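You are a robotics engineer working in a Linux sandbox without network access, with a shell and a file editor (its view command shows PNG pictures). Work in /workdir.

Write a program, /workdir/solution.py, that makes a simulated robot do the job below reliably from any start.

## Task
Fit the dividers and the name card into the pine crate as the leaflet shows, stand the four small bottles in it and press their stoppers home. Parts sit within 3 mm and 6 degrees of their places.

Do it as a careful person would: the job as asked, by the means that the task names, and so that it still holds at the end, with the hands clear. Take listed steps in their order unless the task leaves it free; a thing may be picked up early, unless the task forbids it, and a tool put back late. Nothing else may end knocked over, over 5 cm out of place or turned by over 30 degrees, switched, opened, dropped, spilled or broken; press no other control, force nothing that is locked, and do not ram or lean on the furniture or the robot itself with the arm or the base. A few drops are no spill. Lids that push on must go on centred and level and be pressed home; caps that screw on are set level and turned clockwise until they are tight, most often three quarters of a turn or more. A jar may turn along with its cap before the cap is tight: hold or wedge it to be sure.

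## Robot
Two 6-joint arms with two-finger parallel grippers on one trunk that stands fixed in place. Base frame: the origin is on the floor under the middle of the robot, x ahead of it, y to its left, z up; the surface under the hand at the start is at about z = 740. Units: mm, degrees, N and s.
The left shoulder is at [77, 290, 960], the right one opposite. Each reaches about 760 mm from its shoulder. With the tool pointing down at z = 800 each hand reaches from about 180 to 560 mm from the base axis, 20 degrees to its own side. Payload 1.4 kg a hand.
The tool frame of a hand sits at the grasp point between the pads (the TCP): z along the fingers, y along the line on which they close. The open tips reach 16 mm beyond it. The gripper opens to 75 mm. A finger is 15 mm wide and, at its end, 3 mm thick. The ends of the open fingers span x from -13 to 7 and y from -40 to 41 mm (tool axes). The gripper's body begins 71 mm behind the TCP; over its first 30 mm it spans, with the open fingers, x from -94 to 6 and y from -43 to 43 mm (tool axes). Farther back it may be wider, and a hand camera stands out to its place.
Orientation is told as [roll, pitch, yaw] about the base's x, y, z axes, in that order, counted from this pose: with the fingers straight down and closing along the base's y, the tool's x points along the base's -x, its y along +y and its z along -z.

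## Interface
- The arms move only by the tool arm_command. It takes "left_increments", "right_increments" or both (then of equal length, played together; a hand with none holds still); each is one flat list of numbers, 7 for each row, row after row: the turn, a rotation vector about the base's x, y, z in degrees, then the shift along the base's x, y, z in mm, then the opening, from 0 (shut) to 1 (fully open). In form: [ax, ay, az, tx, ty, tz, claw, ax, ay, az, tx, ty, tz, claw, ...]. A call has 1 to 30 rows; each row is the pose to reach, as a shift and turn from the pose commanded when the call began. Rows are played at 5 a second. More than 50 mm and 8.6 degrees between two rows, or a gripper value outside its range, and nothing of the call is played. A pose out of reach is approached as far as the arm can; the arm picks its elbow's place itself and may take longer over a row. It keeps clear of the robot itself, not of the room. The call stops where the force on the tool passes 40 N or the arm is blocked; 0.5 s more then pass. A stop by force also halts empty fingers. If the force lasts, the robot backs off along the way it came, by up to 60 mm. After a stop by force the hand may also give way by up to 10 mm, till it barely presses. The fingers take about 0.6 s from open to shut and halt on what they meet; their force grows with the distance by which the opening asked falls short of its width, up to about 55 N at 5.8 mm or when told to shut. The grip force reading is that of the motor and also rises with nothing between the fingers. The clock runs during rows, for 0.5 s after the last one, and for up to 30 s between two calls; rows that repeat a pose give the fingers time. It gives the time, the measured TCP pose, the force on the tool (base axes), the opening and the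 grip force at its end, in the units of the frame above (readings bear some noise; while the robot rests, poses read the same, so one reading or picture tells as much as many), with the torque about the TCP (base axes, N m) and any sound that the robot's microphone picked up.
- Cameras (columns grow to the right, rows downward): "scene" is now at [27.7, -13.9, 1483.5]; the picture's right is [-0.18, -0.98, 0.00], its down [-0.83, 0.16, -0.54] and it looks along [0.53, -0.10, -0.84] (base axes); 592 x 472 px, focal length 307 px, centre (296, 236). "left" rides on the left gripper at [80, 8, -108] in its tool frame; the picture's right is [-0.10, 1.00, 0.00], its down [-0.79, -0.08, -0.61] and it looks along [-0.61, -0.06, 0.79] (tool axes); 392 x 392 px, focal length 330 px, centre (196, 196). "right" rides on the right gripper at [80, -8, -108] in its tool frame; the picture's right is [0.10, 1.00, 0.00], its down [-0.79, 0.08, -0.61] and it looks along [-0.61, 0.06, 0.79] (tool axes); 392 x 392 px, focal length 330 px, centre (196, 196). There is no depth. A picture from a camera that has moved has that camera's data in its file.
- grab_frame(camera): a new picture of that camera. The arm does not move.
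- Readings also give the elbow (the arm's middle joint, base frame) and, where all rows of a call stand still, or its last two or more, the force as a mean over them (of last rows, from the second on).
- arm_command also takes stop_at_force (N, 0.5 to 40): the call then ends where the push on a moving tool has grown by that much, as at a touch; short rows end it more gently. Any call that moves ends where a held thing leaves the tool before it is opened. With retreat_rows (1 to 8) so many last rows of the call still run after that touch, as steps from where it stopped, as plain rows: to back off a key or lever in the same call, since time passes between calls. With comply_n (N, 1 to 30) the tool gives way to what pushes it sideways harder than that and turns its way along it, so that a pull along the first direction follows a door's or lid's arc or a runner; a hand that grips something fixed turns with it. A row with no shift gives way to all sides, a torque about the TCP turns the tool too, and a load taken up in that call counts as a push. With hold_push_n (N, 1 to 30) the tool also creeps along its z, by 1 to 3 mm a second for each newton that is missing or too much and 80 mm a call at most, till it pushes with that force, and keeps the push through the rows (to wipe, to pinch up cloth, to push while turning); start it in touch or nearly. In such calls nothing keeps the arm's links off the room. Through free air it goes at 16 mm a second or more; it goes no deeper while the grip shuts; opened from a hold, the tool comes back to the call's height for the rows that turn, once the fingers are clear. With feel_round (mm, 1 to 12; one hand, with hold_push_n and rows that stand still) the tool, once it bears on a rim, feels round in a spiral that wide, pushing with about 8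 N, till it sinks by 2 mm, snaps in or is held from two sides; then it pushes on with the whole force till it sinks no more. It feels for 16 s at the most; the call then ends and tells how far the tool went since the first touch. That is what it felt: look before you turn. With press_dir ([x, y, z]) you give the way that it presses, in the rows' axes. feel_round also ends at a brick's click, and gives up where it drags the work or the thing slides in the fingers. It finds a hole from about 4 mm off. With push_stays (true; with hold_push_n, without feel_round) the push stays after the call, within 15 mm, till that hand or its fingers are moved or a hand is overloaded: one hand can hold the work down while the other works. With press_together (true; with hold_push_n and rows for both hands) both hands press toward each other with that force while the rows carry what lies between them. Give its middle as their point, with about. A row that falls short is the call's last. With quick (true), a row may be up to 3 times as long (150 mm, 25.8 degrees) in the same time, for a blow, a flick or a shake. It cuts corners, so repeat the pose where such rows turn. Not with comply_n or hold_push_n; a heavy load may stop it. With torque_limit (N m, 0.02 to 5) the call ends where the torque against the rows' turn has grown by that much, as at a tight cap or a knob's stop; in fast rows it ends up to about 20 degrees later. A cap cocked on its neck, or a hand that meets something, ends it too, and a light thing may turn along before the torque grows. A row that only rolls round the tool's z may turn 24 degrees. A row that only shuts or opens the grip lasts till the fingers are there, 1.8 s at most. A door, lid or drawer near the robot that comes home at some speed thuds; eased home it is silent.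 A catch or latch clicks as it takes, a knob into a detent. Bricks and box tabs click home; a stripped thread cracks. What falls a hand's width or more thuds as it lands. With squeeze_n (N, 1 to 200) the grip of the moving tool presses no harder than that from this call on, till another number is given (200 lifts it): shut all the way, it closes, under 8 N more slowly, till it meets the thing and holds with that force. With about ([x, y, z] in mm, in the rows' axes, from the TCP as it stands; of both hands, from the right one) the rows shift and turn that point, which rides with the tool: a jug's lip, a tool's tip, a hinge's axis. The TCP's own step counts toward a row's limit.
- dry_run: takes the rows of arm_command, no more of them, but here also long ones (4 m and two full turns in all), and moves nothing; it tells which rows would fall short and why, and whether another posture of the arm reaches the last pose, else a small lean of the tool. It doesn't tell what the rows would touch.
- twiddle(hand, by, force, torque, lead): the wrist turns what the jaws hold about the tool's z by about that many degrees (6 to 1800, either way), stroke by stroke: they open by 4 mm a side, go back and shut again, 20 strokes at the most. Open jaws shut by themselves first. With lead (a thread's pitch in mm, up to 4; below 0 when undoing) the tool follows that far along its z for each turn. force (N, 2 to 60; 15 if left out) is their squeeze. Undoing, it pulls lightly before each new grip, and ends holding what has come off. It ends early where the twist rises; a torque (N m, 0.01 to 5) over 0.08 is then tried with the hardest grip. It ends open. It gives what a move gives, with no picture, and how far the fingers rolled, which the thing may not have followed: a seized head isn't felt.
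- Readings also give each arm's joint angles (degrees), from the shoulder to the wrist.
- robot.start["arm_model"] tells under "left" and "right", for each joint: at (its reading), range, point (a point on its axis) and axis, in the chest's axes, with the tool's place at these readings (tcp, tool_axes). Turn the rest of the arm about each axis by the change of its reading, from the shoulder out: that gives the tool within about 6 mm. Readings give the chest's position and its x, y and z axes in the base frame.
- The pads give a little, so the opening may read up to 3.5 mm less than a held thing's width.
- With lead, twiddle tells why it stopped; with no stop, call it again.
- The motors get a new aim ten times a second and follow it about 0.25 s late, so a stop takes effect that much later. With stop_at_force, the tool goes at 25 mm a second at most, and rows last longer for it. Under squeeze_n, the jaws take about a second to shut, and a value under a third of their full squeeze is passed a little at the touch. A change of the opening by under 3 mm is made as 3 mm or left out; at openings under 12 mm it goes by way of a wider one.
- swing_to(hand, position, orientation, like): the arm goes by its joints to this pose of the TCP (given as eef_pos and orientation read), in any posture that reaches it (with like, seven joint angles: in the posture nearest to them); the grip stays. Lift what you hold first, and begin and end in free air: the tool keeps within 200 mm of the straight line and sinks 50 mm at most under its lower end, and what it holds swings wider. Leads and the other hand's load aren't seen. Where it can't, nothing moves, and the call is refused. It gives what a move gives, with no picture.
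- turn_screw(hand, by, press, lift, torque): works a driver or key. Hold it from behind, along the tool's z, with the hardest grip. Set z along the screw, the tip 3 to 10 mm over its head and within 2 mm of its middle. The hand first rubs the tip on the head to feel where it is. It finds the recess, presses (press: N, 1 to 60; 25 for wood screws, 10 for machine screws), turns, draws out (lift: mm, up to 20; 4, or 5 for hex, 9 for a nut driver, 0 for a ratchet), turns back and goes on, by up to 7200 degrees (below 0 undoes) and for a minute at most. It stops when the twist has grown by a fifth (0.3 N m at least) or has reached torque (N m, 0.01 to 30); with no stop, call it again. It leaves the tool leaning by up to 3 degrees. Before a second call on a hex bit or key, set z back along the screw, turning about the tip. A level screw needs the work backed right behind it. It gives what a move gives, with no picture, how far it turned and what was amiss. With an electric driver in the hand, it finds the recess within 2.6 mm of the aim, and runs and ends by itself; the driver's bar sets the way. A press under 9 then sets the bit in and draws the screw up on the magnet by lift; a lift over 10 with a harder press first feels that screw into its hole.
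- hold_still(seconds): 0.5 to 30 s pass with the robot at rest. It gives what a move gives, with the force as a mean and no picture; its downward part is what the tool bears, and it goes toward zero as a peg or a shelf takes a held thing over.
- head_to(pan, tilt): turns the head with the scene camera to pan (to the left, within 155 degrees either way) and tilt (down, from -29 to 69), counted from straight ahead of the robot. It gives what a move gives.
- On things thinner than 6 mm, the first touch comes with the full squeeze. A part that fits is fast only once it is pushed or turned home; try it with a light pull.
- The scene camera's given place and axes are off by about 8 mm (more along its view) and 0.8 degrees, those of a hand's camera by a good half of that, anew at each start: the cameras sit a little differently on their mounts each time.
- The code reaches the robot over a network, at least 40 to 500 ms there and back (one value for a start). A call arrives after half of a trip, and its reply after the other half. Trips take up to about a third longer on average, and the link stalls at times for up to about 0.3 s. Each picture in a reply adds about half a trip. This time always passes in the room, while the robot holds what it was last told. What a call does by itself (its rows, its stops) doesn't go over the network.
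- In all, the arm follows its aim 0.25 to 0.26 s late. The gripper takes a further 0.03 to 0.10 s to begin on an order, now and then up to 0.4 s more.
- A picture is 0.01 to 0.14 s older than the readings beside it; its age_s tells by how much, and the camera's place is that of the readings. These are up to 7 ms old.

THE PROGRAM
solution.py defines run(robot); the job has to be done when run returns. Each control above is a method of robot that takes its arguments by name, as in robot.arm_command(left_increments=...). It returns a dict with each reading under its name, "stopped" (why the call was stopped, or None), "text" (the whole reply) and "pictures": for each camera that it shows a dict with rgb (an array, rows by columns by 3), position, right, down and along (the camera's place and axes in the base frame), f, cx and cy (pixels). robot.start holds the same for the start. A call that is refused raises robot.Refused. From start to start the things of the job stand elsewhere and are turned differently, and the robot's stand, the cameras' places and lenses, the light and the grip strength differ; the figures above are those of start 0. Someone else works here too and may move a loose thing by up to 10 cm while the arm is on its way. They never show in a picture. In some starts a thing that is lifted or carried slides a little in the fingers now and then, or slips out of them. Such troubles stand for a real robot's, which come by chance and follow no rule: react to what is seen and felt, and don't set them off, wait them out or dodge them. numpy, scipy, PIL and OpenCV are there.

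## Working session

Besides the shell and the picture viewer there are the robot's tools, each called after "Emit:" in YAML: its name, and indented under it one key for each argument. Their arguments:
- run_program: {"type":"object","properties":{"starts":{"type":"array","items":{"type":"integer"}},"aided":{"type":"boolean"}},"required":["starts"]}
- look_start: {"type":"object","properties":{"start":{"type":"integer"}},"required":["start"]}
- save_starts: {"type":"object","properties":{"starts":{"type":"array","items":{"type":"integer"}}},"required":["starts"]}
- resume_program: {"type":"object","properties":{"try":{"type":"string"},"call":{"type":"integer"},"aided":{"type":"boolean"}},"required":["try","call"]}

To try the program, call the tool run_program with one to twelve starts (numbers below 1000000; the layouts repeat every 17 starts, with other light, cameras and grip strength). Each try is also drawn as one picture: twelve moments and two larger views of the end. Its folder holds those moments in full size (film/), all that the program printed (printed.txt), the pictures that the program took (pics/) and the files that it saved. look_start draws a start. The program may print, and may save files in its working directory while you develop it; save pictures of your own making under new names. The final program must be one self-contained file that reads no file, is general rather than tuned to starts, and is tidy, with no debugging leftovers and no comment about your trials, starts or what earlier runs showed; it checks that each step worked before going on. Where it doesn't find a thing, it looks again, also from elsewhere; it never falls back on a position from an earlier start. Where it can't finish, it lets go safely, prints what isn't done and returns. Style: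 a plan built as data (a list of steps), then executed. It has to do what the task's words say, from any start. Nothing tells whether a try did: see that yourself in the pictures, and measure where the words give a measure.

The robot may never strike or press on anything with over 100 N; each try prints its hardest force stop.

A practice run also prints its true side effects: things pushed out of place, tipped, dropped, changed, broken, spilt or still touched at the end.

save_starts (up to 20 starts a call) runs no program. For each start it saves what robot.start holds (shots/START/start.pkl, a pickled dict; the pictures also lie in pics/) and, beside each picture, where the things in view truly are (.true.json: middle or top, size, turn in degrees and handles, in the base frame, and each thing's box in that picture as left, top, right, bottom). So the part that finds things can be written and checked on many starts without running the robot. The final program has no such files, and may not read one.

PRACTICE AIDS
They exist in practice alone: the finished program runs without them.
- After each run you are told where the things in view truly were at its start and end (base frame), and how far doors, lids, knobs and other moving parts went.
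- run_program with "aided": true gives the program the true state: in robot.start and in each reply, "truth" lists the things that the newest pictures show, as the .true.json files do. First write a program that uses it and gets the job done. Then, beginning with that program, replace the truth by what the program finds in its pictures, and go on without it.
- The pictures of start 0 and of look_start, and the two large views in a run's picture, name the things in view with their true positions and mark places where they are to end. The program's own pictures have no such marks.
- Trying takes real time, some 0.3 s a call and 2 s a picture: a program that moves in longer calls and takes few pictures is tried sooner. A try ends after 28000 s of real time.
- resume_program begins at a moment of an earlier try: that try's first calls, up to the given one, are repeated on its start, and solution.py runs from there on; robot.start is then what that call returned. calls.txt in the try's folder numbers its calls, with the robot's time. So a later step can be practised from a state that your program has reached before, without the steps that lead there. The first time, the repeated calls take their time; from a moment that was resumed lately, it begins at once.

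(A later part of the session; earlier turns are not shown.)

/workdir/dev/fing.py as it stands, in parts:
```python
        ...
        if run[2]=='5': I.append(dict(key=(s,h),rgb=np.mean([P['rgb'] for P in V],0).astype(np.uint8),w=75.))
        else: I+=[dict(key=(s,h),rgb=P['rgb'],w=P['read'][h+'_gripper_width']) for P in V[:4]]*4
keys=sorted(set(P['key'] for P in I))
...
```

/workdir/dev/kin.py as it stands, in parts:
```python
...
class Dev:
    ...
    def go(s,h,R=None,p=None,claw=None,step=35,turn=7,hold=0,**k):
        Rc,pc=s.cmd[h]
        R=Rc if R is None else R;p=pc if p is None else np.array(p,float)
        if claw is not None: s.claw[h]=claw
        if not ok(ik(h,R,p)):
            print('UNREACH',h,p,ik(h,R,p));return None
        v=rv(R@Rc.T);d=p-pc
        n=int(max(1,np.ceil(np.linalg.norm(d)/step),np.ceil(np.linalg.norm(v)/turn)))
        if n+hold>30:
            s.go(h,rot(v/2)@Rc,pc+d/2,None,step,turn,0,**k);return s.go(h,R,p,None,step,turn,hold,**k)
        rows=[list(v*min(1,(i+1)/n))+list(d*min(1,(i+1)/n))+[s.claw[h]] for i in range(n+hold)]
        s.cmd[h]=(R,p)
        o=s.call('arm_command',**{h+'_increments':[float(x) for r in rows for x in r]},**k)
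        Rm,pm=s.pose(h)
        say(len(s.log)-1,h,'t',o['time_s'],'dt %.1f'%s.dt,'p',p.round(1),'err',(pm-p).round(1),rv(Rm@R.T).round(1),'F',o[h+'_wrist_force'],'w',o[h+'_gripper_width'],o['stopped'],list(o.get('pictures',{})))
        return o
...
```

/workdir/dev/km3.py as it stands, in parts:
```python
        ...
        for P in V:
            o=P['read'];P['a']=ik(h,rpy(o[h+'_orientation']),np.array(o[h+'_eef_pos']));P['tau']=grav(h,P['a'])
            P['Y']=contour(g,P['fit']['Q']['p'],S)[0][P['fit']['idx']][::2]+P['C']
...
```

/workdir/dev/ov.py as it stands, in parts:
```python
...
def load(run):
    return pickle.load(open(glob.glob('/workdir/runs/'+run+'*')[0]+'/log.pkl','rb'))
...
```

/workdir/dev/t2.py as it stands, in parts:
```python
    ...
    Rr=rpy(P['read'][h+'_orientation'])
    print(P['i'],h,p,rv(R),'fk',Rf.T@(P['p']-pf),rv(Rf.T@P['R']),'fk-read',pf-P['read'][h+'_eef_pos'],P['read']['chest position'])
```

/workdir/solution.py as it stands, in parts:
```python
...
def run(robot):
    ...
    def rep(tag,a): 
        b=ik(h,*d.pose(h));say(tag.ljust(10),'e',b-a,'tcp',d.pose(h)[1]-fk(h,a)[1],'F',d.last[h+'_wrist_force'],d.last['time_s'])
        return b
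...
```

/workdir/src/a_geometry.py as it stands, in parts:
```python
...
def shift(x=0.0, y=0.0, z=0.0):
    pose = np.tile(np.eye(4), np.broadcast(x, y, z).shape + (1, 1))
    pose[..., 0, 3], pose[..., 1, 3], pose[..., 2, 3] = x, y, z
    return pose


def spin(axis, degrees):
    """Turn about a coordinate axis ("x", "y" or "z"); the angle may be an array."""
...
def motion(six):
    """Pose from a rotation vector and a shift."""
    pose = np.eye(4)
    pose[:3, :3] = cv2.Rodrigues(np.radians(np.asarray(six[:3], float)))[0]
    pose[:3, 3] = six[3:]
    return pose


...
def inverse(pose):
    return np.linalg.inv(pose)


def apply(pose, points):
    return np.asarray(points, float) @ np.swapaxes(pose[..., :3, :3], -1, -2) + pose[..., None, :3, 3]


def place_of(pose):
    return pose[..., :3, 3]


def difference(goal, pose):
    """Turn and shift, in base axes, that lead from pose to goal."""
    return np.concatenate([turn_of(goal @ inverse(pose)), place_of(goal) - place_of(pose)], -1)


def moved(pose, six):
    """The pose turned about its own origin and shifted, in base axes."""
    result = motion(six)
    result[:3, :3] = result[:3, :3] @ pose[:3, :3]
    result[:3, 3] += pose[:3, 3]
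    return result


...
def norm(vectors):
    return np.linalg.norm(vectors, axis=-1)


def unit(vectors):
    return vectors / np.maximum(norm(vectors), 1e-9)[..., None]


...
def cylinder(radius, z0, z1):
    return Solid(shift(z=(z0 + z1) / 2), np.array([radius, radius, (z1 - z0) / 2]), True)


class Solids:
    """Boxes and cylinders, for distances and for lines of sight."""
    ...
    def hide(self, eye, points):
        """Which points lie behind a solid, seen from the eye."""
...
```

View /workdir/v/a.png

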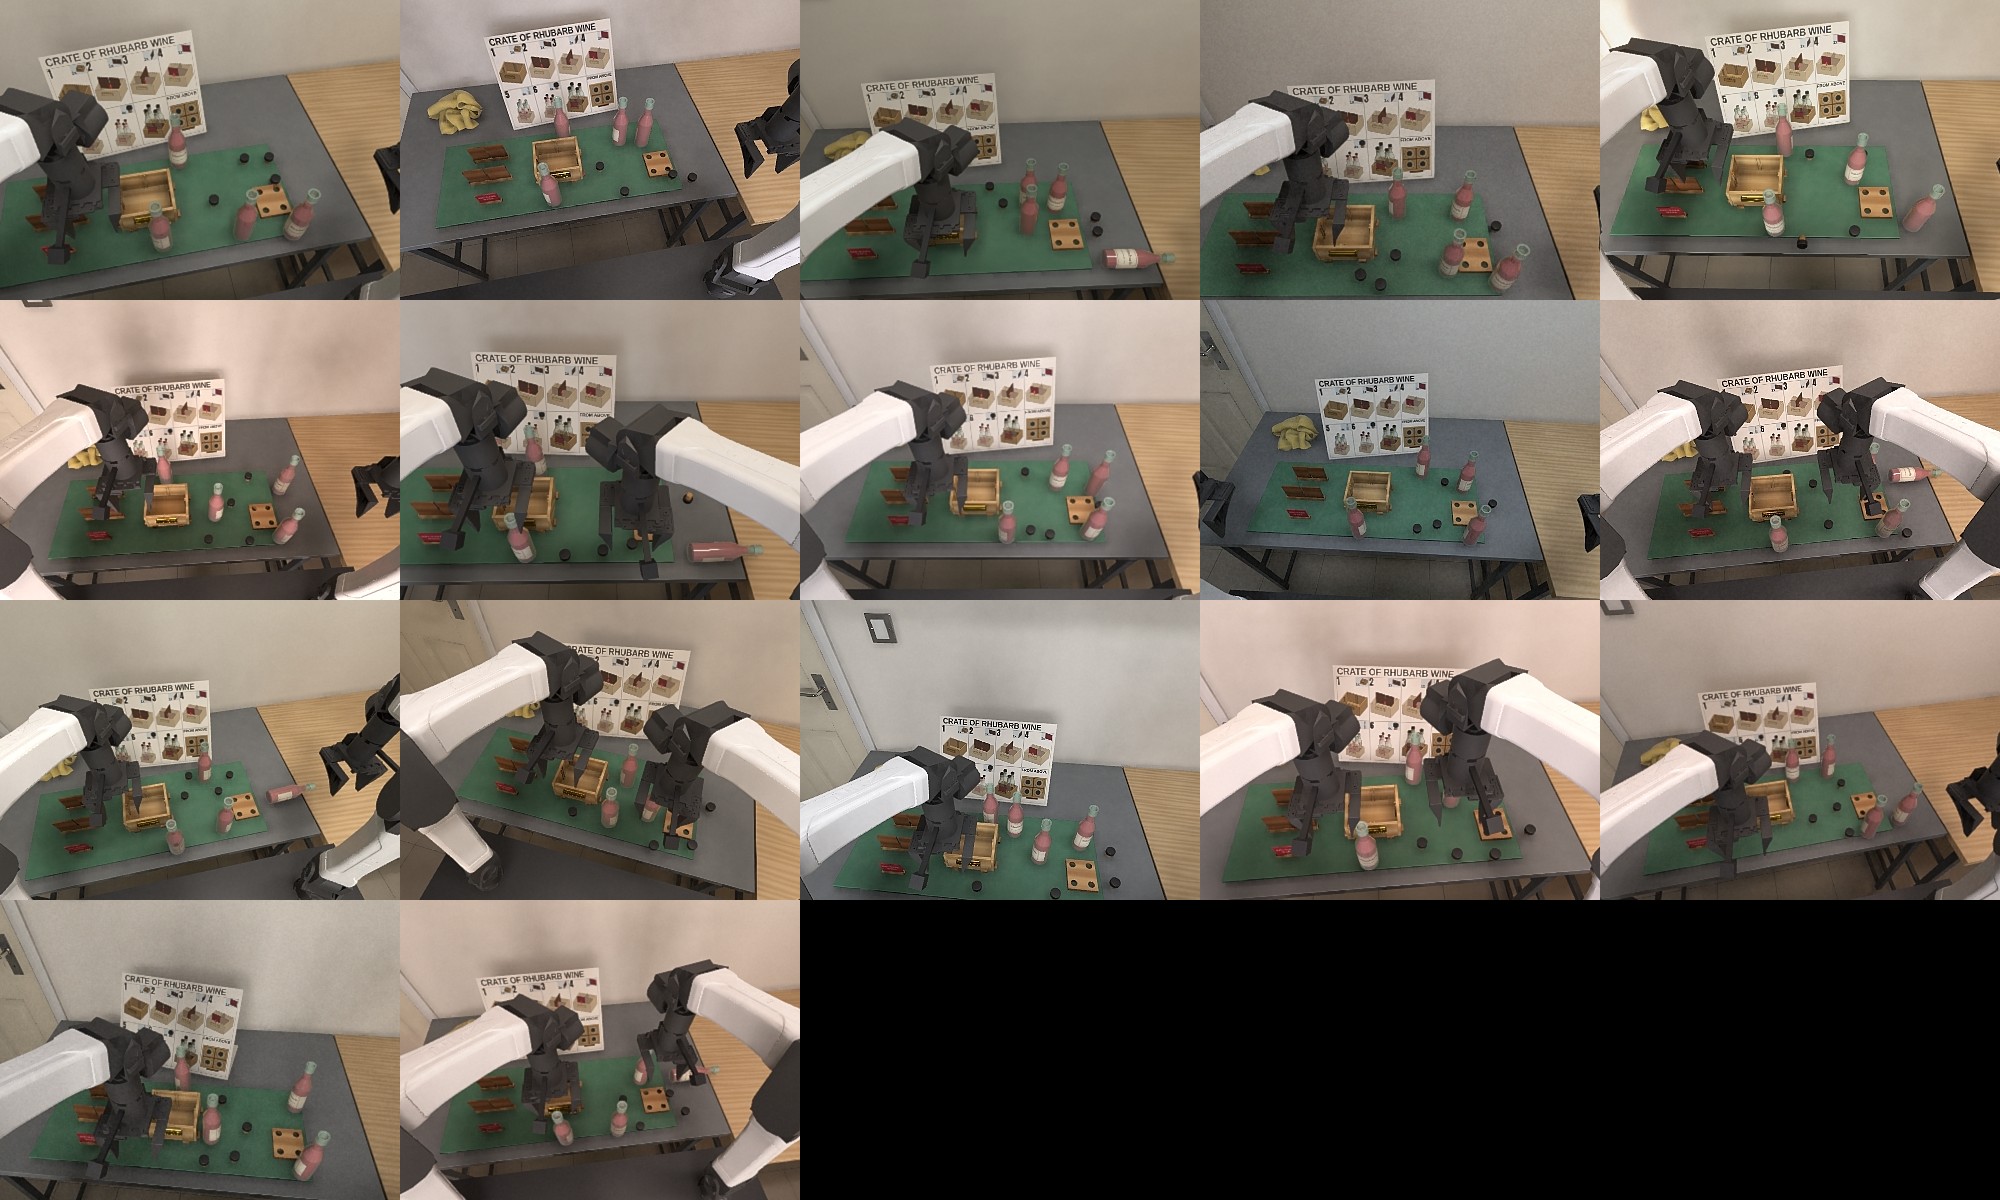

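```bash
cd /workdir/src; cat > b_shapes.py <<'E'


# ------------------------------------------------------------------------------ shapes

X, Y, Z = np.eye(3)
RED, DARK, ANY = range(3)
TONES = np.array([[3.0, -3.0, 0.0], [-0.6, -0.6, -0.6], [0.0, 0.0, 0.0]])

Edge = namedtuple("Edge", "points along face other crease tone")
Outline = namedtuple("Outline", "points along outward rim tone")


def straight(start, end, face, other, crease=False, tone=RED, pitch=5.0):
    """Samples of the edge between two faces. A crease also shows where both faces are seen."""
    start, end = np.array(start, float), np.array(end, float)
    count = max(2, int(norm(end - start) / pitch))
    points = start + np.linspace(0.06, 0.94, count)[:, None] * (end - start)
    return Edge(points, *(np.array([v] * count) for v in (unit(end - start), face, other, crease, tone)))


def ring(radius, z, axial, radial=1, crease=False, tone=ANY, count=36):
    """Samples of the circular edge between an end face and a cylinder."""
    out = spin("z", np.arange(count) * 360 / count)[:, :3, 0]
    return Edge(out * radius + z * Z, np.cross(Z, out), out * radial,
                *(np.array([v] * count) for v in (axial * Z, crease, tone)))


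def box_edges(solid, **style):
    edges = []
    for along, a, b in ((X, Y, Z), (Y, Z, X), (Z, X, Y)):
        for face, other in itertools.product((a, -a), (b, -b)):
            middle = place_of(solid.pose) + (face + other) * solid.half
            edges.append(straight(middle - along * solid.half, middle + along * solid.half, face, other, **style))
    return edges


class Shape:
    """A rigid part: solids for clearances, edges and turned flanks for fitting it to pictures."""

    def __init__(self, solids, edges=(), flanks=(), balls=None):
        self.solids = solids
        self.edges = Edge(*map(np.concatenate, zip(*edges))) if edges else None
        self.flanks = np.array([(*(np.add(low, np.subtract(high, low) * t)), *unit(np.subtract(high, low)), tone)
                                for low, high, count, tone in flanks for t in np.linspace(0, 1, count)])
        self.balls = balls

    def outline(self, eye):
        """The edges that may show from the eye, in the part's own frame."""
        edges = self.edges
        ray = unit(eye - edges.points)
        a, b = dot(edges.face, ray), dot(edges.other, ray)
        rim = (a > 0) != (b > 0)
        shown = (rim | (edges.crease & (a > 0))) & (np.minimum(abs(a), abs(b)) > 0.03)
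        parts = [(edges.points[shown], edges.along[shown], (edges.face + edges.other)[shown],
                  rim[shown], np.where(rim, edges.tone, ANY)[shown])]
        if len(self.flanks):
            r, z, dr, dz, tone = self.flanks.T
            cosine = (r + dr * (eye[2] - z) / dz) / max(norm(eye[:2]), 1e-3)
            shown = abs(cosine) < 0.9
            for side in (1, -1):
                angle = np.arctan2(eye[1], eye[0]) + side * np.arccos(np.clip(cosine, -1, 1))
                out = np.c_[np.cos(angle), np.sin(angle), 0 * angle]
                parts.append([v[shown] for v in (out * r[:, None] + np.outer(z, Z), out * dr[:, None] + np.outer(dz, Z),
                                                 out, shown, tone.astype(int))])
        return Outline(*map(np.concatenate, zip(*parts)))


CRATE_OUT, CRATE_IN, RIM_Z, FLOOR_Z = (65.5, 74.5), (57.6, 66.8), 69.3, 8.0
POCKET_X, POCKET_FLOOR_Z, POCKET_TOP_Z = -70.7, 44.0, 58.0
CELL = (30.1, 34.6)
DIVIDER_HEIGHT, BOTTLE_HEIGHT, CORK_LENGTH, STOPPER_HEIGHT = 74.0, 190.0, 19.0, 31.0


def crate_shape():
    (ox, oy), (ix, iy), top = CRATE_OUT, CRATE_IN, RIM_Z
    solids = [box(-ix, ix, -iy, iy, 0, FLOOR_Z), box(-75.5, -ox, -36, 36, 41.5, POCKET_TOP_Z)]
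    edges = []
    for s in (1, -1):
        solids += [box(s * ix, s * ox, -oy, oy, 0, top), box(-ox, ox, s * iy, s * oy, 0, top)]
        edges += [straight((s * ox, -oy, top), (s * ox, oy, top), s * X, Z),
                  straight((-ox, s * oy, top), (ox, s * oy, top), s * Y, Z),
                  straight((s * ix, -iy, top), (s * ix, iy, top), -s * X, Z, crease=True, tone=ANY),
                  straight((-ix, s * iy, top), (ix, s * iy, top), -s * Y, Z, crease=True, tone=ANY),
                  straight((s * ox, -30, 0), (s * ox, 30, 0), s * X, -Z),
                  straight((-25, s * oy, 0), (25, s * oy, 0), s * Y, -Z)]
        edges += [straight((s * ox, t * oy, 12), (s * ox, t * oy, top), s * X, t * Y) for t in (1, -1)]
    return Shape(solids, edges)


def plate_shape(length, thickness, height):
    """A plate standing along y, with its origin in the middle of its lower edge."""
    solid = box(-thickness / 2, thickness / 2, -length / 2, length / 2, 0, height)
    balls = [(0, y, z, 4) for y in np.linspace(3 - length / 2, length / 2 - 3, 9) for z in np.linspace(4, height - 4, 4)]
    return Shape([solid], box_edges(solid, crease=True, pitch=4.0), balls=np.array(balls))


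def bottle_shape():
    """Origin in the middle of the base. The pink filling and the collar are what shows."""
    solids = [cylinder(25.5, 0, 108), cylinder(22, 108, 120), cylinder(17.5, 120, 133),
              cylinder(12.3, 133, 170), cylinder(14, 170, BOTTLE_HEIGHT)]
    edges = [ring(14, BOTTLE_HEIGHT, 1, crease=True), ring(9.3, BOTTLE_HEIGHT, 1, -1, crease=True), ring(14, 170, -1)]
    flanks = [((23, 7), (23, 23), 6, RED), ((23, 89), (23, 104), 6, RED), ((22.2, 110), (11, 140), 12, RED),
              ((10, 145), (10, 152), 3, RED), ((14, 172), (14, 188), 7, ANY)]
    balls = [(0, 0, z, 26) for z in (26, 48, 70, 92, 108)] + [(0, 0, 135, 18), (0, 0, 158, 14), (0, 0, 178, 16)]
    balls += [(*19.5 * spin("z", a)[:2, 0], 6, 6) for a in range(0, 360, 45)]
    return Shape(solids, edges, flanks, np.array(balls))


def stopper_shape():
    """Origin in the middle of the cork's end."""
    solids = [cylinder(9, 0, CORK_LENGTH), cylinder(14.5, CORK_LENGTH, STOPPER_HEIGHT)]
    edges = [ring(14.5, STOPPER_HEIGHT, 1, tone=DARK), ring(14.5, CORK_LENGTH, -1, tone=DARK), ring(9, 0, -1, count=20)]
    flanks = [((14.5, CORK_LENGTH + 2), (14.5, STOPPER_HEIGHT - 2), 5, DARK), ((9, 3), (9, CORK_LENGTH - 2), 6, ANY)]
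    return Shape(solids, edges, flanks, np.array([(0, 0, 9, 9.5), (0, 0, 24, 15.5)]))


class Fingers:
    """The outline of the two fingers as their own camera sees them, in the tool frame."""

    solids = []
    CORNERS = np.array([[-52.1, 2.34, -36.9], [-26.0, 0.59, -7.6], [-17.5, 0.05, 1.85], [-4.95, 0.0, 15.5],
                        [5.1, 0.12, 16.0], [5.95, 2.63, 16.0], [6.1, 7.5, -11.7], [6.4, 22.45, -48.0]])

    def __init__(self, opening):
        self.sides = [(self.CORNERS + opening / 2 * Y) * (1, s, 1) for s in (1, -1)]

    def outline(self, eye):
        points, along, outward = [], [], []
        for sign, corners in zip((1, -1), self.sides):
            for start, end, count in zip(corners, corners[1:], (14, 6, 6, 2, 2, 12, 14)):
                points += [start + (end - start) * (k + 0.5) / count for k in range(count)]
                along += [unit(end - start)] * count
                outward += [sign * np.cross(end - start, start - eye)] * count
        count = len(points)
        return Outline(np.array(points), np.array(along), np.array(outward), np.ones(count, bool), np.full(count, DARK))


CRATE, BOTTLE, STOPPER = crate_shape(), bottle_shape(), stopper_shape()
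LONG_DIVIDER = plate_shape(132, 5, DIVIDER_HEIGHT)
SHORT_DIVIDER = plate_shape(114, 5, DIVIDER_HEIGHT)
CARD = plate_shape(64, 3, 52)
BOARD_SOLID = box(-160, 160, -400, 400, TABLE_Z - BOARD_Z, 0)
BOARD = Shape([BOARD_SOLID], box_edges(BOARD_SOLID, tone=ANY, pitch=12.0))


class Thing:
    """A part and where it is thought to be; doubt is how far off that may be."""

    def __init__(self, name, shape, pose, doubt=0.0):
        self.name, self.shape, self.pose, self.doubt = name, shape, pose, doubt

    def solids(self, pose=None, grown=0.0):
        pose = self.pose if pose is None else pose
        return [Solid(pose @ s.pose, s.half + grown, s.round) for s in self.shape.solids]
E
cat > c_arm.py <<'E'


# -------------------------------------------------------------------------------- arms

LINKS = [(shift(), "z"), (shift(20), "y"), (shift(z=264), "y"), (shift(245, 0, 60), "y"), (shift(74), "z"), (shift(), "x")]
FLANGE = shift(166.3, 0, -44) @ spin("y", 90)
LIMITS = np.array([[-120, -80, -70, -87, -85, -116], [120, 115, 83, 87, 85, 116]], float)
LEVERS = np.array([8.0, 8.0, 6.0, 4.0, 3.0, 2.0])  # mm that the hand sweeps per degree of each joint
STIFFNESS = np.radians([80.0, 80.0, 80.0, 10.0, 10.0, 10.0])  # N m per degree
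FINGERS_DOWN = spin("y", 180)
WIDEST = 75.0
ARM_BALLS = {1: [(0, 0, z, 52) for z in (90, 180, 264)],
             2: [(x, 0, 58, 46) for x in (30, 85, 140, 195, 245)],
             3: [(37, 0, 0, 38), (74, 0, 0, 38), (74, 0, 35, 36), (74, 0, 62, 36)]}


def joint_frames(base, angles):
    """The frames of the six joints and of the tool; angles may hold many postures."""
    frames = [base]
    for k, (link, axis) in enumerate(LINKS):
        frames.append(frames[-1] @ link @ spin(axis, angles[..., k]))
    return frames[1:] + [frames[-1] @ FLANGE]


def joint_angles(base, tool):
    """The elbow-up posture for a tool pose; NaN where it is out of reach."""
    wrist = inverse(base) @ tool @ inverse(FLANGE)
    pan = np.degrees(np.arctan2(wrist[..., 1, 3], wrist[..., 0, 3]))
    wrist = spin("z", -pan) @ wrist
    pitch = np.arctan2(-wrist[..., 2, 0], wrist[..., 0, 0])
    swing = np.arcsin(np.clip(wrist[..., 1, 0], -1, 1))
    roll = np.arctan2(-wrist[..., 1, 2], wrist[..., 1, 1])
    out, up = wrist[..., 0, 3] - 20 - 74 * np.cos(pitch), wrist[..., 2, 3] + 74 * np.sin(pitch)
    upper, fore = 264.0, np.hypot(245, 60)
    with np.errstate(invalid="ignore"):
        bend = np.arccos((out ** 2 + up ** 2 - upper ** 2 - fore ** 2) / (2 * upper * fore))
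    shoulder = np.arctan2(out, up) - np.arctan2(fore * np.sin(bend), upper + fore * np.cos(bend))
    elbow = bend - np.arctan2(245, 60)
    return np.degrees(np.stack([np.radians(pan), shoulder, elbow, pitch - shoulder - elbow, swing, roll], -1))


def weight_torques(frames, loads):
    """Torques (N m) that weights put on the joints. A load is (frame, point, newtons)."""
    torques = np.zeros(frames[0].shape[:-2] + (6,))
    for index, point, weight in loads:
        centre = apply(frames[index], [point])[..., 0, :]
        for k, (_, name) in enumerate(LINKS[:index + 1]):
            arm, axis = centre - place_of(frames[k]), frames[k][..., :3, "xyz".index(name)]
            torques[..., k] += weight * (arm[..., 0] * axis[..., 1] - arm[..., 1] * axis[..., 0]) / 1000
    return torques


def hand_balls(opening, camera_side):
    """Balls that cover the gripper and its camera, in the tool frame."""
    balls = [(x, y, -84, 21) for x in (-76, -44, -12) for y in (-28, 0, 28)]
    balls += [(-44, 0, -115, 35), (-44, 0, -145, 35), (88, 8 * camera_side, -116, 27)]
    balls += [(x, 4 * camera_side, -128, 16) for x in (0, 28, 56)]
    for z, back, thickness, count in ((13.2, -7, 3, 3), (6, -14, 4.5, 3), (-3, -22, 6, 3), (-14, -32, 9, 3),
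                                      (-26, -43, 14, 3), (-40, -57, 20, 3), (-55, -80, 28, 4)):
        radius = max(thickness / 2 + 1, 3)
        balls += [(x, side * (opening + thickness) / 2, z, radius)
                  for x in np.linspace(back + radius, 7 - radius, count) for side in (1, -1)]
    return np.array(balls, float)


class Arm:
    """One arm: its readings, and a model of how the true hand differs from them."""

    OWN_WEIGHT = [(1, (0, 0, 132), 13.0), (2, (122, 0, 30), 10.0), (3, (60, 0, 0), 8.0), (5, (70, 0, -8), 7.5)]
    # joint offsets, sag per N m, error of the base, error of the tool
    USUAL = np.r_[np.zeros(6), 0, 0.04, 0.03, 0.3, 0.1, 0, 0, -0.7, 0, 0, 0, 0, 0, 0, 0, 0, 0, -1.5]
    SPREAD = np.r_[0.6, 1.5, 1.5, 2.2, 2.0, 2.5, 1e-3, 0.05, 0.12, 0.4, 0.3, 1e-3,
                   0.6, 0.7, 1.0, 14, 10, 10, 0.2, 0.2, 0.2, 1, 1, 2]

    def __init__(self, side, start):
        self.side, self.sign = side, 1 if side == "left" else -1
        self.base = shift(60, 300 * self.sign, 960)
        self.read(start)
        self.aim = self.reading
        self.claw = min(1.0, self.opening / WIDEST)
        self.mount = inverse(self.reading) @ camera_pose(start["pictures"][side])
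        self.errors = self.USUAL.copy()
        self.doubt = 22.0
        self.sightings = []
        self.trim = np.zeros(6)
        self.held = self.grip = None

    def read(self, reply):
        roll, pitch, yaw = reply[self.side + "_orientation"]
        self.reading = shift(*reply[self.side + "_eef_pos"]) @ spin("z", yaw) @ spin("y", pitch) @ spin("x", roll) @ FINGERS_DOWN
        self.angles = joint_angles(self.base, self.reading)
        self.opening = reply[self.side + "_gripper_width"]
        self.force = np.array(reply[self.side + "_wrist_force"])

    def _play(self, angles, errors):
        return errors[:6] + errors[6:12] * weight_torques(joint_frames(self.base, angles), self.OWN_WEIGHT)

    def frames(self, angles, errors=None):
        """The true frames of the joints and the tool at these joint readings."""
        errors = self.errors if errors is None else errors
        frames = joint_frames(self.base @ motion(errors[12:18]), angles + self._play(angles, errors))
        return frames[:6] + [frames[6] @ motion(errors[18:])]

    def tool(self, angles=None):
        return self.frames(self.angles if angles is None else angles)[6]

    def solve(self, tool):
        """The joint readings at which the tool truly has this pose."""
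        true = joint_angles(self.base @ motion(self.errors[12:18]), tool @ inverse(motion(self.errors[18:])))
        return true - self._play(true - self._play(true, self.errors), self.errors)

    def balls(self, angles, opening):
        """Centres and radii of balls that cover the arm; those of the hand come last."""
        frames = self.frames(angles)
        groups = [(frames[k], np.array(balls, float)) for k, balls in ARM_BALLS.items()]
        groups.append((frames[6], hand_balls(opening, self.sign)))
        return (np.concatenate([apply(frame, balls[:, :3]) for frame, balls in groups], -2),
                np.concatenate([balls[:, 3] for _, balls in groups]))

    def calibrate(self):
        """Fit the error model to the camera poses that were measured on the crate."""
        angles, cameras, weights = map(np.array, zip(*self.sightings))

        def misfit(scaled):
            tools = self.frames(angles, self.USUAL + scaled * self.SPREAD)[6]
            off = difference(cameras @ inverse(self.mount), tools)
            return np.r_[np.einsum("nij,nj->ni", weights, off).ravel(), scaled]

        scaled = least_squares(misfit, (self.errors - self.USUAL) / self.SPREAD, loss="soft_l1", f_scale=2.5, ftol=1e-4).x
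        self.errors = self.USUAL + scaled * self.SPREAD
        self.doubt = max(2.0, 14.0 - 3 * len(angles))


def joint_room(angles):
    """Degrees left to the nearest joint limit; below zero where the posture is out of reach."""
    return np.nan_to_num(np.minimum(angles - LIMITS[0], LIMITS[1] - angles).min(-1), nan=-90.0)


def sweep(a, b):
    return norm((a - b) * LEVERS)
E
cat > d_vision.py <<'E'


# ------------------------------------------------------------------------------ vision

def camera_pose(picture):
    pose = shift(*picture["position"])
    pose[:3, :3] = Rotation.from_matrix(np.c_[picture["right"], picture["down"], picture["along"]]).as_matrix()
    return pose


class View:
    """A picture, its camera's pose, and what of the robot stands in its way."""

    def __init__(self, picture, pose, balls=None, arm=None):
        self.rgb = picture["rgb"].astype(np.float32) + 12
        self.focal, self.centre = picture["f"], np.array([picture["cx"], picture["cy"]])
        self.pose, self.arm = pose, arm
        self.balls = balls or (np.zeros((0, 3)), np.zeros(0))
        self.free = np.pad(np.ones(np.subtract(self.rgb.shape[:2], 8), np.uint8), 4)
        if arm:
            self.angles, self.opening = arm.angles, arm.opening

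    def mask_fingers(self):
        to_camera = inverse(self.arm.mount)
        for corners in Fingers(self.opening).sides:
            outline = self.pixels(apply(to_camera, np.r_[corners, [corners[-1] * (1, 1.2, 1.3)]])).astype(np.int32)
            cv2.fillPoly(self.free, [outline], 0)
            cv2.polylines(self.free, [outline], True, 0, 7)
        self.free[int(self.pixels(apply(to_camera, [(7, 0, -56)]))[0, 1]):] = 0

    def pixels(self, points):
        """Picture coordinates of points given in the camera's frame."""
        return points[..., :2] / np.maximum(points[..., 2:], 1.0) * self.focal + self.centre

    def project(self, points):
        return self.pixels(apply(inverse(self.pose), points.reshape(-1, 3))).reshape(points.shape[:-1] + (2,))

    def lookup(self, image, pixels):
        column, row = (np.clip(np.nan_to_num(pixels[..., k]), 0, image.shape[1 - k] - 1).astype(int) for k in (0, 1))
        return image[row, column]

    def shows(self, points, solids, camera=None):
        """Which of these points are in the picture and not hidden."""
        camera = self.pose if camera is None else camera
        seen = self.lookup(self.free, self.pixels(apply(inverse(camera), points))) > 0
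        seen[seen] = in_sight(place_of(camera), points[seen], solids, self.balls)
        return seen

    def edges(self, pixels, normals, tones, reach):
        """Offsets and strengths of the edges that cross each normal within reach."""
        steps = np.arange(-reach - 3, reach + 3.01, 0.5)
        sideways = np.arange(-2, 3)[:, None] * (normals[:, None, None, ::-1] * (-1, 1))
        grid = (pixels[:, None, None] + steps[:, None, None] * normals[:, None, None] + sideways - 0.5).astype(np.float32)
        colours = cv2.remap(self.rgb, grid.reshape(len(pixels), -1, 2), None, cv2.INTER_LINEAR,
                            borderMode=cv2.BORDER_REPLICATE).reshape(len(pixels), len(steps), 5, 3).mean(2)
        slope = 2 * gaussian_filter1d(colours, 1.6, axis=1, order=1)
        level = gaussian_filter1d(colours, 4.0, axis=1)
        toned = -dot(slope / level, TONES[tones][:, None])
        size = norm(slope) / colours.mean((1, 2))[:, None]
        size = np.where((tones == ANY)[:, None], size, toned if reach > 4 else size * (toned > -0.3 * size))
        before, here, after = size[:, :-2], size[:, 1:-1], size[:, 2:]
        peak = (here > before) & (here >= after) & (here > 0.035) & (abs(steps[1:-1]) <= reach)
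        offsets = steps[1:-1] + 0.25 * (before - after) / np.minimum(before - 2 * here + after, -1e-9)
        strengths = np.where(peak, here, 0)
        return offsets, np.where(strengths > 0.35 * strengths.max(1, keepdims=True), strengths, 0)


def in_sight(eye, points, solids, balls):
    centres, radii = balls
    ray = unit(points - eye)
    along = np.clip(ray @ (centres - eye).T, 0, norm(points - eye)[:, None])
    behind_robot = (norm(eye + along[..., None] * ray[:, None] - centres) < radii).any(1)
    return ~behind_robot & ~solids.hide(eye, points)


Term = namedtuple("Term", "view shape poses screens")  # poses(x) gives the camera's and the shape's pose
Fit = namedtuple("Fit", "x covariance support count")


class Match:
    """The edges of one picture that lie near one shape's outline."""

    def __init__(self, term, x, reach):
        self.term = view, shape, poses, screens = term
        camera, pose = poses(x)
        to_camera = inverse(camera) @ pose
        eye = place_of(inverse(to_camera))
        outline = shape.outline(eye)
        self.reach = float(np.clip(reach * view.focal / np.median(norm(outline.points - eye)), 2, 45))
        solids = Solids(screens + [Solid(pose @ s.pose, s.half, s.round) for s in shape.solids])
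        keep = view.shows(apply(pose, outline.points + 0.3 * unit(outline.outward)), solids, camera)
        if self.reach > 6 and (outline.tone[keep] != ANY).sum() > 15:
            keep &= outline.tone != ANY
        self.points = outline.points[keep]
        self.pixels, ahead, outside = (view.pixels(apply(to_camera, self.points + 0.2 * unit(step)))
                                       for step in (0 * self.points, outline.along[keep], outline.outward[keep]))
        normals = unit(ahead - self.pixels)[:, ::-1] * (-1, 1)
        self.normals = normals * np.where(dot(normals, outside - self.pixels) < 0, -1, 1)[:, None]
        if keep.any():
            self.offsets, self.strengths = view.edges(self.pixels, self.normals, outline.tone[keep], self.reach)
        else:
            self.offsets = self.strengths = np.zeros((0, 1))

    def position(self, x):
        camera, pose = self.term.poses(x)
        return dot(self.term.view.pixels(apply(inverse(camera) @ pose, self.points)) - self.pixels, self.normals)

    def misfit(self, position, scale):
        """Distance to the best edge for each sample, and whether it has one."""
        gaps = self.offsets - position[:, None]
        best = np.argmax(self.strengths / (1 + (gaps / scale) ** 2), 1)[:, None]
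        return np.take_along_axis(gaps, best, 1)[:, 0], np.take_along_axis(self.strengths, best, 1)[:, 0] > 0


def fit(terms, spread, reach, start=None):
    """Find the parameters (zero, give or take spread) that lay the outlines on the pictures' edges.

    The search begins reach mm wide and narrows. Support is, for each term, the share of the
    visible outline that ends on an edge.
    """
    prior = np.diag(1 / np.square(np.asarray(spread, float)))
    x = np.zeros(len(prior)) if start is None else np.array(start, float)
    reaches = [reach * 0.55 ** k for k in range(12) if reach * 0.55 ** k > 1.5] + [1.2, 0.8]
    for reach in reaches:
        matches = [Match(term, x, reach) for term in terms]
        origin, bases = x, [m.position(x) for m in matches]
        slopes = [np.array([m.position(x + step) - base for step in 0.01 * np.eye(len(x))]).T / 0.01
                  for m, base in zip(matches, bases)]
        for share in (0.6, 0.4, 0.28, 0.22, 0.22):
            information, pull, hits = prior.copy(), -prior @ x, []
            for m, base, slope in zip(matches, bases, slopes):
                scale = share * m.reach
                gap, found = m.misfit(base + slope @ (x - origin), scale)
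                weight = found / (1 + (gap / scale) ** 2) ** 2 / (3 * scale ** 2)
                information += slope.T @ (slope * weight[:, None])
                pull += slope.T @ (weight * gap)
                hits.append(found & (abs(gap) < 1.0))
            x = x + np.linalg.solve(information, pull)
    return Fit(x, np.linalg.inv(information), [h.sum() / max(len(h), 1) for h in hits], [int(h.sum()) for h in hits])
E
cat > /workdir/build.py <<'E'
import glob,sys
src=''.join(open(f).read() for f in sorted(glob.glob('/workdir/src/*.py')))
open('/workdir/dev/prog.py','w').write(src)
if len(sys.argv)>1:
    extra=''.join('\n\n'+open(f'/workdir/dev/{n}.py').read() for n in sys.argv[1:] if n!='final')
    open('/workdir/solution.py','w').write(src+extra)
print(len(src.splitlines()),'lines')
E
python3 /workdir/build.py; cd /workdir/dev; cat > t1.py <<'E'
from prog import *
import pickle,time
np.set_printoptions(precision=2,suppress=True,linewidth=190)
G,Mo=pickle.load(open('fing.pkl','rb'))
for i in range(17):
    st=pickle.load(open(f'/workdir/shots/{i}/start.pkl','rb'))
    for s in ('left','right'):
        a=Arm(s,st);t=time.time()
        v=View(st['pictures'][s],a.mount,arm=a);v.free[305:]=0
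        r=fit([Term(v,Fingers(75),lambda x:(moved(a.mount,x),np.eye(4)),[])],[.25,.25,.25,4.2,2.6,4.8],10)
        print(i,s,r.x,r.x-Mo[i,s],np.sqrt(np.diag(r.covariance)),np.round(r.support,2),'%.2f'%(time.time()-t),abs(a.solve(a.tool())-a.angles).max().round(4))
E
python3 t1.py
```

```text
583 lines
0 left [ 0.01 -0.02  0.04  0.93 -0.87 -0.57] [ 0.07 -0.2   0.18  3.28  2.04 -4.16] [0.19 0.2  0.19 0.38 0.64 0.46] [0.57] 0.02 0.0
0 right [ 0.33  0.01 -0.27 -4.32  0.86 -1.32] [ 0.05  0.02  0.01 -0.66  1.08 -0.59] [0.13 0.15 0.17 0.26 0.53 0.3 ] [0.96] 0.02 0.0
1 left [-0.1  -0.14  0.07  4.1   1.99 -4.35] [-0.11  0.03  0.02  0.42  0.09  0.06] [0.13 0.16 0.18 0.29 0.54 0.33] [0.93] 0.02 0.0
1 right [-0.13  0.19  0.13 -3.04 -2.36  9.58] [-0.03 -0.07 -0.02 -0.53 -0.04  0.06] [0.14 0.18 0.19 0.29 0.53 0.32] [0.98] 0.02 0.0
2 left [-0.38 -0.02  0.39  2.24 -4.69 -1.27] [ 0.01 -0.05 -0.15  0.36  0.19  0.41] [0.15 0.18 0.21 0.31 0.59 0.42] [0.96] 0.02 0.0
2 right [ 0.34 -0.09 -0.24  1.11 -1.17 -4.78] [-0.02  0.03  0.04 -1.2  -0.64 -0.45] [0.13 0.16 0.18 0.28 0.56 0.31] [0.98] 0.02 0.0
3 left [ 0.08  0.15  0.03  8.02  0.04 -7.33] [ 0.02 -0.01 -0.09  0.47  0.38  0.17] [0.13 0.17 0.18 0.3  0.57 0.38] [0.87] 0.02 0.0
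3 right [ 0.21 -0.12 -0.14  4.03  0.59 -5.39] [ 0.02  0.1  -0.   -0.68 -0.38 -0.28] [0.12 0.15 0.17 0.26 0.52 0.31] [1.] 0.02 0.0
4 left [ 0.05  0.04 -0.04 -5.08 -1.16  7.45] [-0.04 -0.    0.    0.47  0.02 -0.26] [0.14 0.17 0.17 0.26 0.51 0.32] [0.78] 0.02 0.0
4 right [-0.37 -0.    0.15 -2.73  0.63 -3.6 ] [ 0.01  0.01  0.02 -0.23  1.13 -0.12] [0.14 0.15 0.18 0.27 0.55 0.31] [0.98] 0.02 0.0
5 left [-0.01  0.   -0.02  0.16  0.87  1.36] [-0.26  0.01 -0.14 -3.74  7.8   0.36] [0.24 0.25 0.24 0.63 0.69 1.06] [0.09] 0.02 0.0
5 right [-0.17 -0.06  0.18 -1.36  0.3  -0.55] [ 0.08  0.07 -0.16 -0.05  1.22  0.56] [0.19 0.21 0.2  0.4  0.59 0.51] [0.62] 0.02 0.0
6 left [-0.06 -0.17 -0.12  5.68  0.92 -2.06] [ 0.02  0.1   0.05  0.22 -0.02 -0.22] [0.13 0.17 0.18 0.3  0.54 0.36] [0.96] 0.02 0.0
6 right [ 0.01 -0.12 -0.17  1.62  2.05  5.58] [-0.    0.04 -0.01  0.    1.44 -0.08] [0.13 0.17 0.19 0.27 0.54 0.32] [0.92] 0.02 0.0
7 left [ 0.29  0.16 -0.13 -0.98 -2.8   1.08] [-0.02 -0.18  0.18  0.47  0.4  -0.13] [0.15 0.17 0.19 0.29 0.57 0.33] [0.91] 0.02 0.0
7 right [ 0.09 -0.22 -0.19  0.54  3.    3.27] [-0.09  0.22  0.04 -0.51  0.94 -0.63] [0.13 0.17 0.18 0.28 0.54 0.32] [0.95] 0.02 0.0
8 left [ 0.08  0.09  0.13 -0.55 -3.28  3.16] [-0.04  0.01 -0.04 -0.05 -0.36  0.03] [0.13 0.16 0.18 0.26 0.53 0.3 ] [0.97] 0.02 0.0
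8 right [-0.02  0.19 -0.07  1.32 -0.79  4.77] [-0.03 -0.05  0.03  1.81  0.44 -0.06] [0.13 0.16 0.18 0.27 0.52 0.3 ] [0.99] 0.02 0.0
9 left [-0.02  0.02 -0.01  3.28  0.75 -2.68] [ 0.09 -0.05 -0.03 -7.09  1.61  2.62] [0.21 0.24 0.23 0.52 0.66 0.74] [0.25] 0.02 0.0
9 right [-0.04  0.2  -0.1  -1.8   4.67 -2.54] [ 0.02 -0.15  0.01  0.02  0.82 -0.11] [0.13 0.15 0.18 0.26 0.55 0.31] [0.96] 0.02 0.0
10 left [-0.18  0.09  0.12 -7.44 -0.26  7.39] [ 0.1  -0.05 -0.06 -0.26  0.33 -0.04] [0.18 0.19 0.18 0.31 0.57 0.36] [0.86] 0.02 0.0
10 right [ 0.44  0.04 -0.3  -2.94  0.77 -1.06] [ 0.    0.05 -0.04  1.7  -0.63 -0.28] [0.14 0.15 0.17 0.25 0.53 0.31] [0.99] 0.02 0.0
11 left [-0.24 -0.07 -0.   -3.83  3.8   0.64] [-0.04  0.03  0.06 -0.31  0.7  -0.08] [0.14 0.16 0.17 0.28 0.53 0.3 ] [0.99] 0.02 0.0
11 right [-0.14 -0.2   0.12  3.08 -3.08  1.74] [ 0.04  0.11  0.04  0.11 -1.31 -0.35] [0.14 0.17 0.17 0.3  0.53 0.36] [0.99] 0.02 0.0
12 left [-0.24 -0.15  0.18  0.76 -1.26 -5.61] [ 0.04 -0.04 -0.07  0.27 -0.13  0.05] [0.17 0.18 0.19 0.33 0.61 0.41] [0.81] 0.02 0.0
12 right [-0.06  0.12  0.16  2.27 -1.19 -5.71] [-0.06 -0.06 -0.18  0.42  1.28 -0.  ] [0.12 0.15 0.18 0.26 0.54 0.31] [0.93] 0.02 0.0
13 left [-0.07  0.06 -0.09  1.97  4.62  4.17] [ 0.08  0.07 -0.02  4.62  0.85  7.29] [0.22 0.24 0.22 0.47 0.64 0.67] [0.52] 0.02 0.0
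13 right [-0.06  0.07  0.09  6.06 -3.62 -3.81] [ 0.11  0.   -0.03 -0.15 -1.6   0.08] [0.12 0.16 0.18 0.29 0.54 0.33] [0.93] 0.02 0.0
14 left [ 0.23  0.07 -0.16 -4.74 -0.9   3.49] [-0.04 -0.04  0.03  0.31 -0.11 -0.3 ] [0.15 0.17 0.19 0.29 0.56 0.31] [0.9] 0.02 0.0
14 right [-0.03 -0.09 -0.05  4.17  2.04 -0.55] [ 0.01  0.04  0.02  0.09  0.79 -0.2 ] [0.12 0.15 0.17 0.25 0.52 0.31] [0.97] 0.02 0.0
15 left [  0.26   0.06  -0.27   4.01   1.46 -10.6 ] [-0.1   0.06  0.06 -0.32  0.72 -0.69] [0.16 0.21 0.21 0.37 0.64 0.42] [0.65] 0.02 0.0
15 right [ 0.13 -0.01 -0.16  0.05  1.08 -1.86] [-0.03  0.05  0.02  1.16 -1.51 -0.31] [0.13 0.14 0.17 0.24 0.52 0.29] [1.] 0.02 0.0
16 left [-0.21 -0.11  0.04  7.88  0.75 -9.  ] [ 0.01  0.04  0.03  0.82 -0.06 -0.88] [0.14 0.16 0.17 0.3  0.57 0.37] [0.89] 0.02 0.0
16 right [ 0.01 -0.07 -0.15  1.01  3.31 -2.99] [ 0.02 -0.32  0.16  6.32 -1.58 -7.77] [0.2  0.21 0.22 0.44 0.63 0.63] [0.55] 0.02 0.0
```

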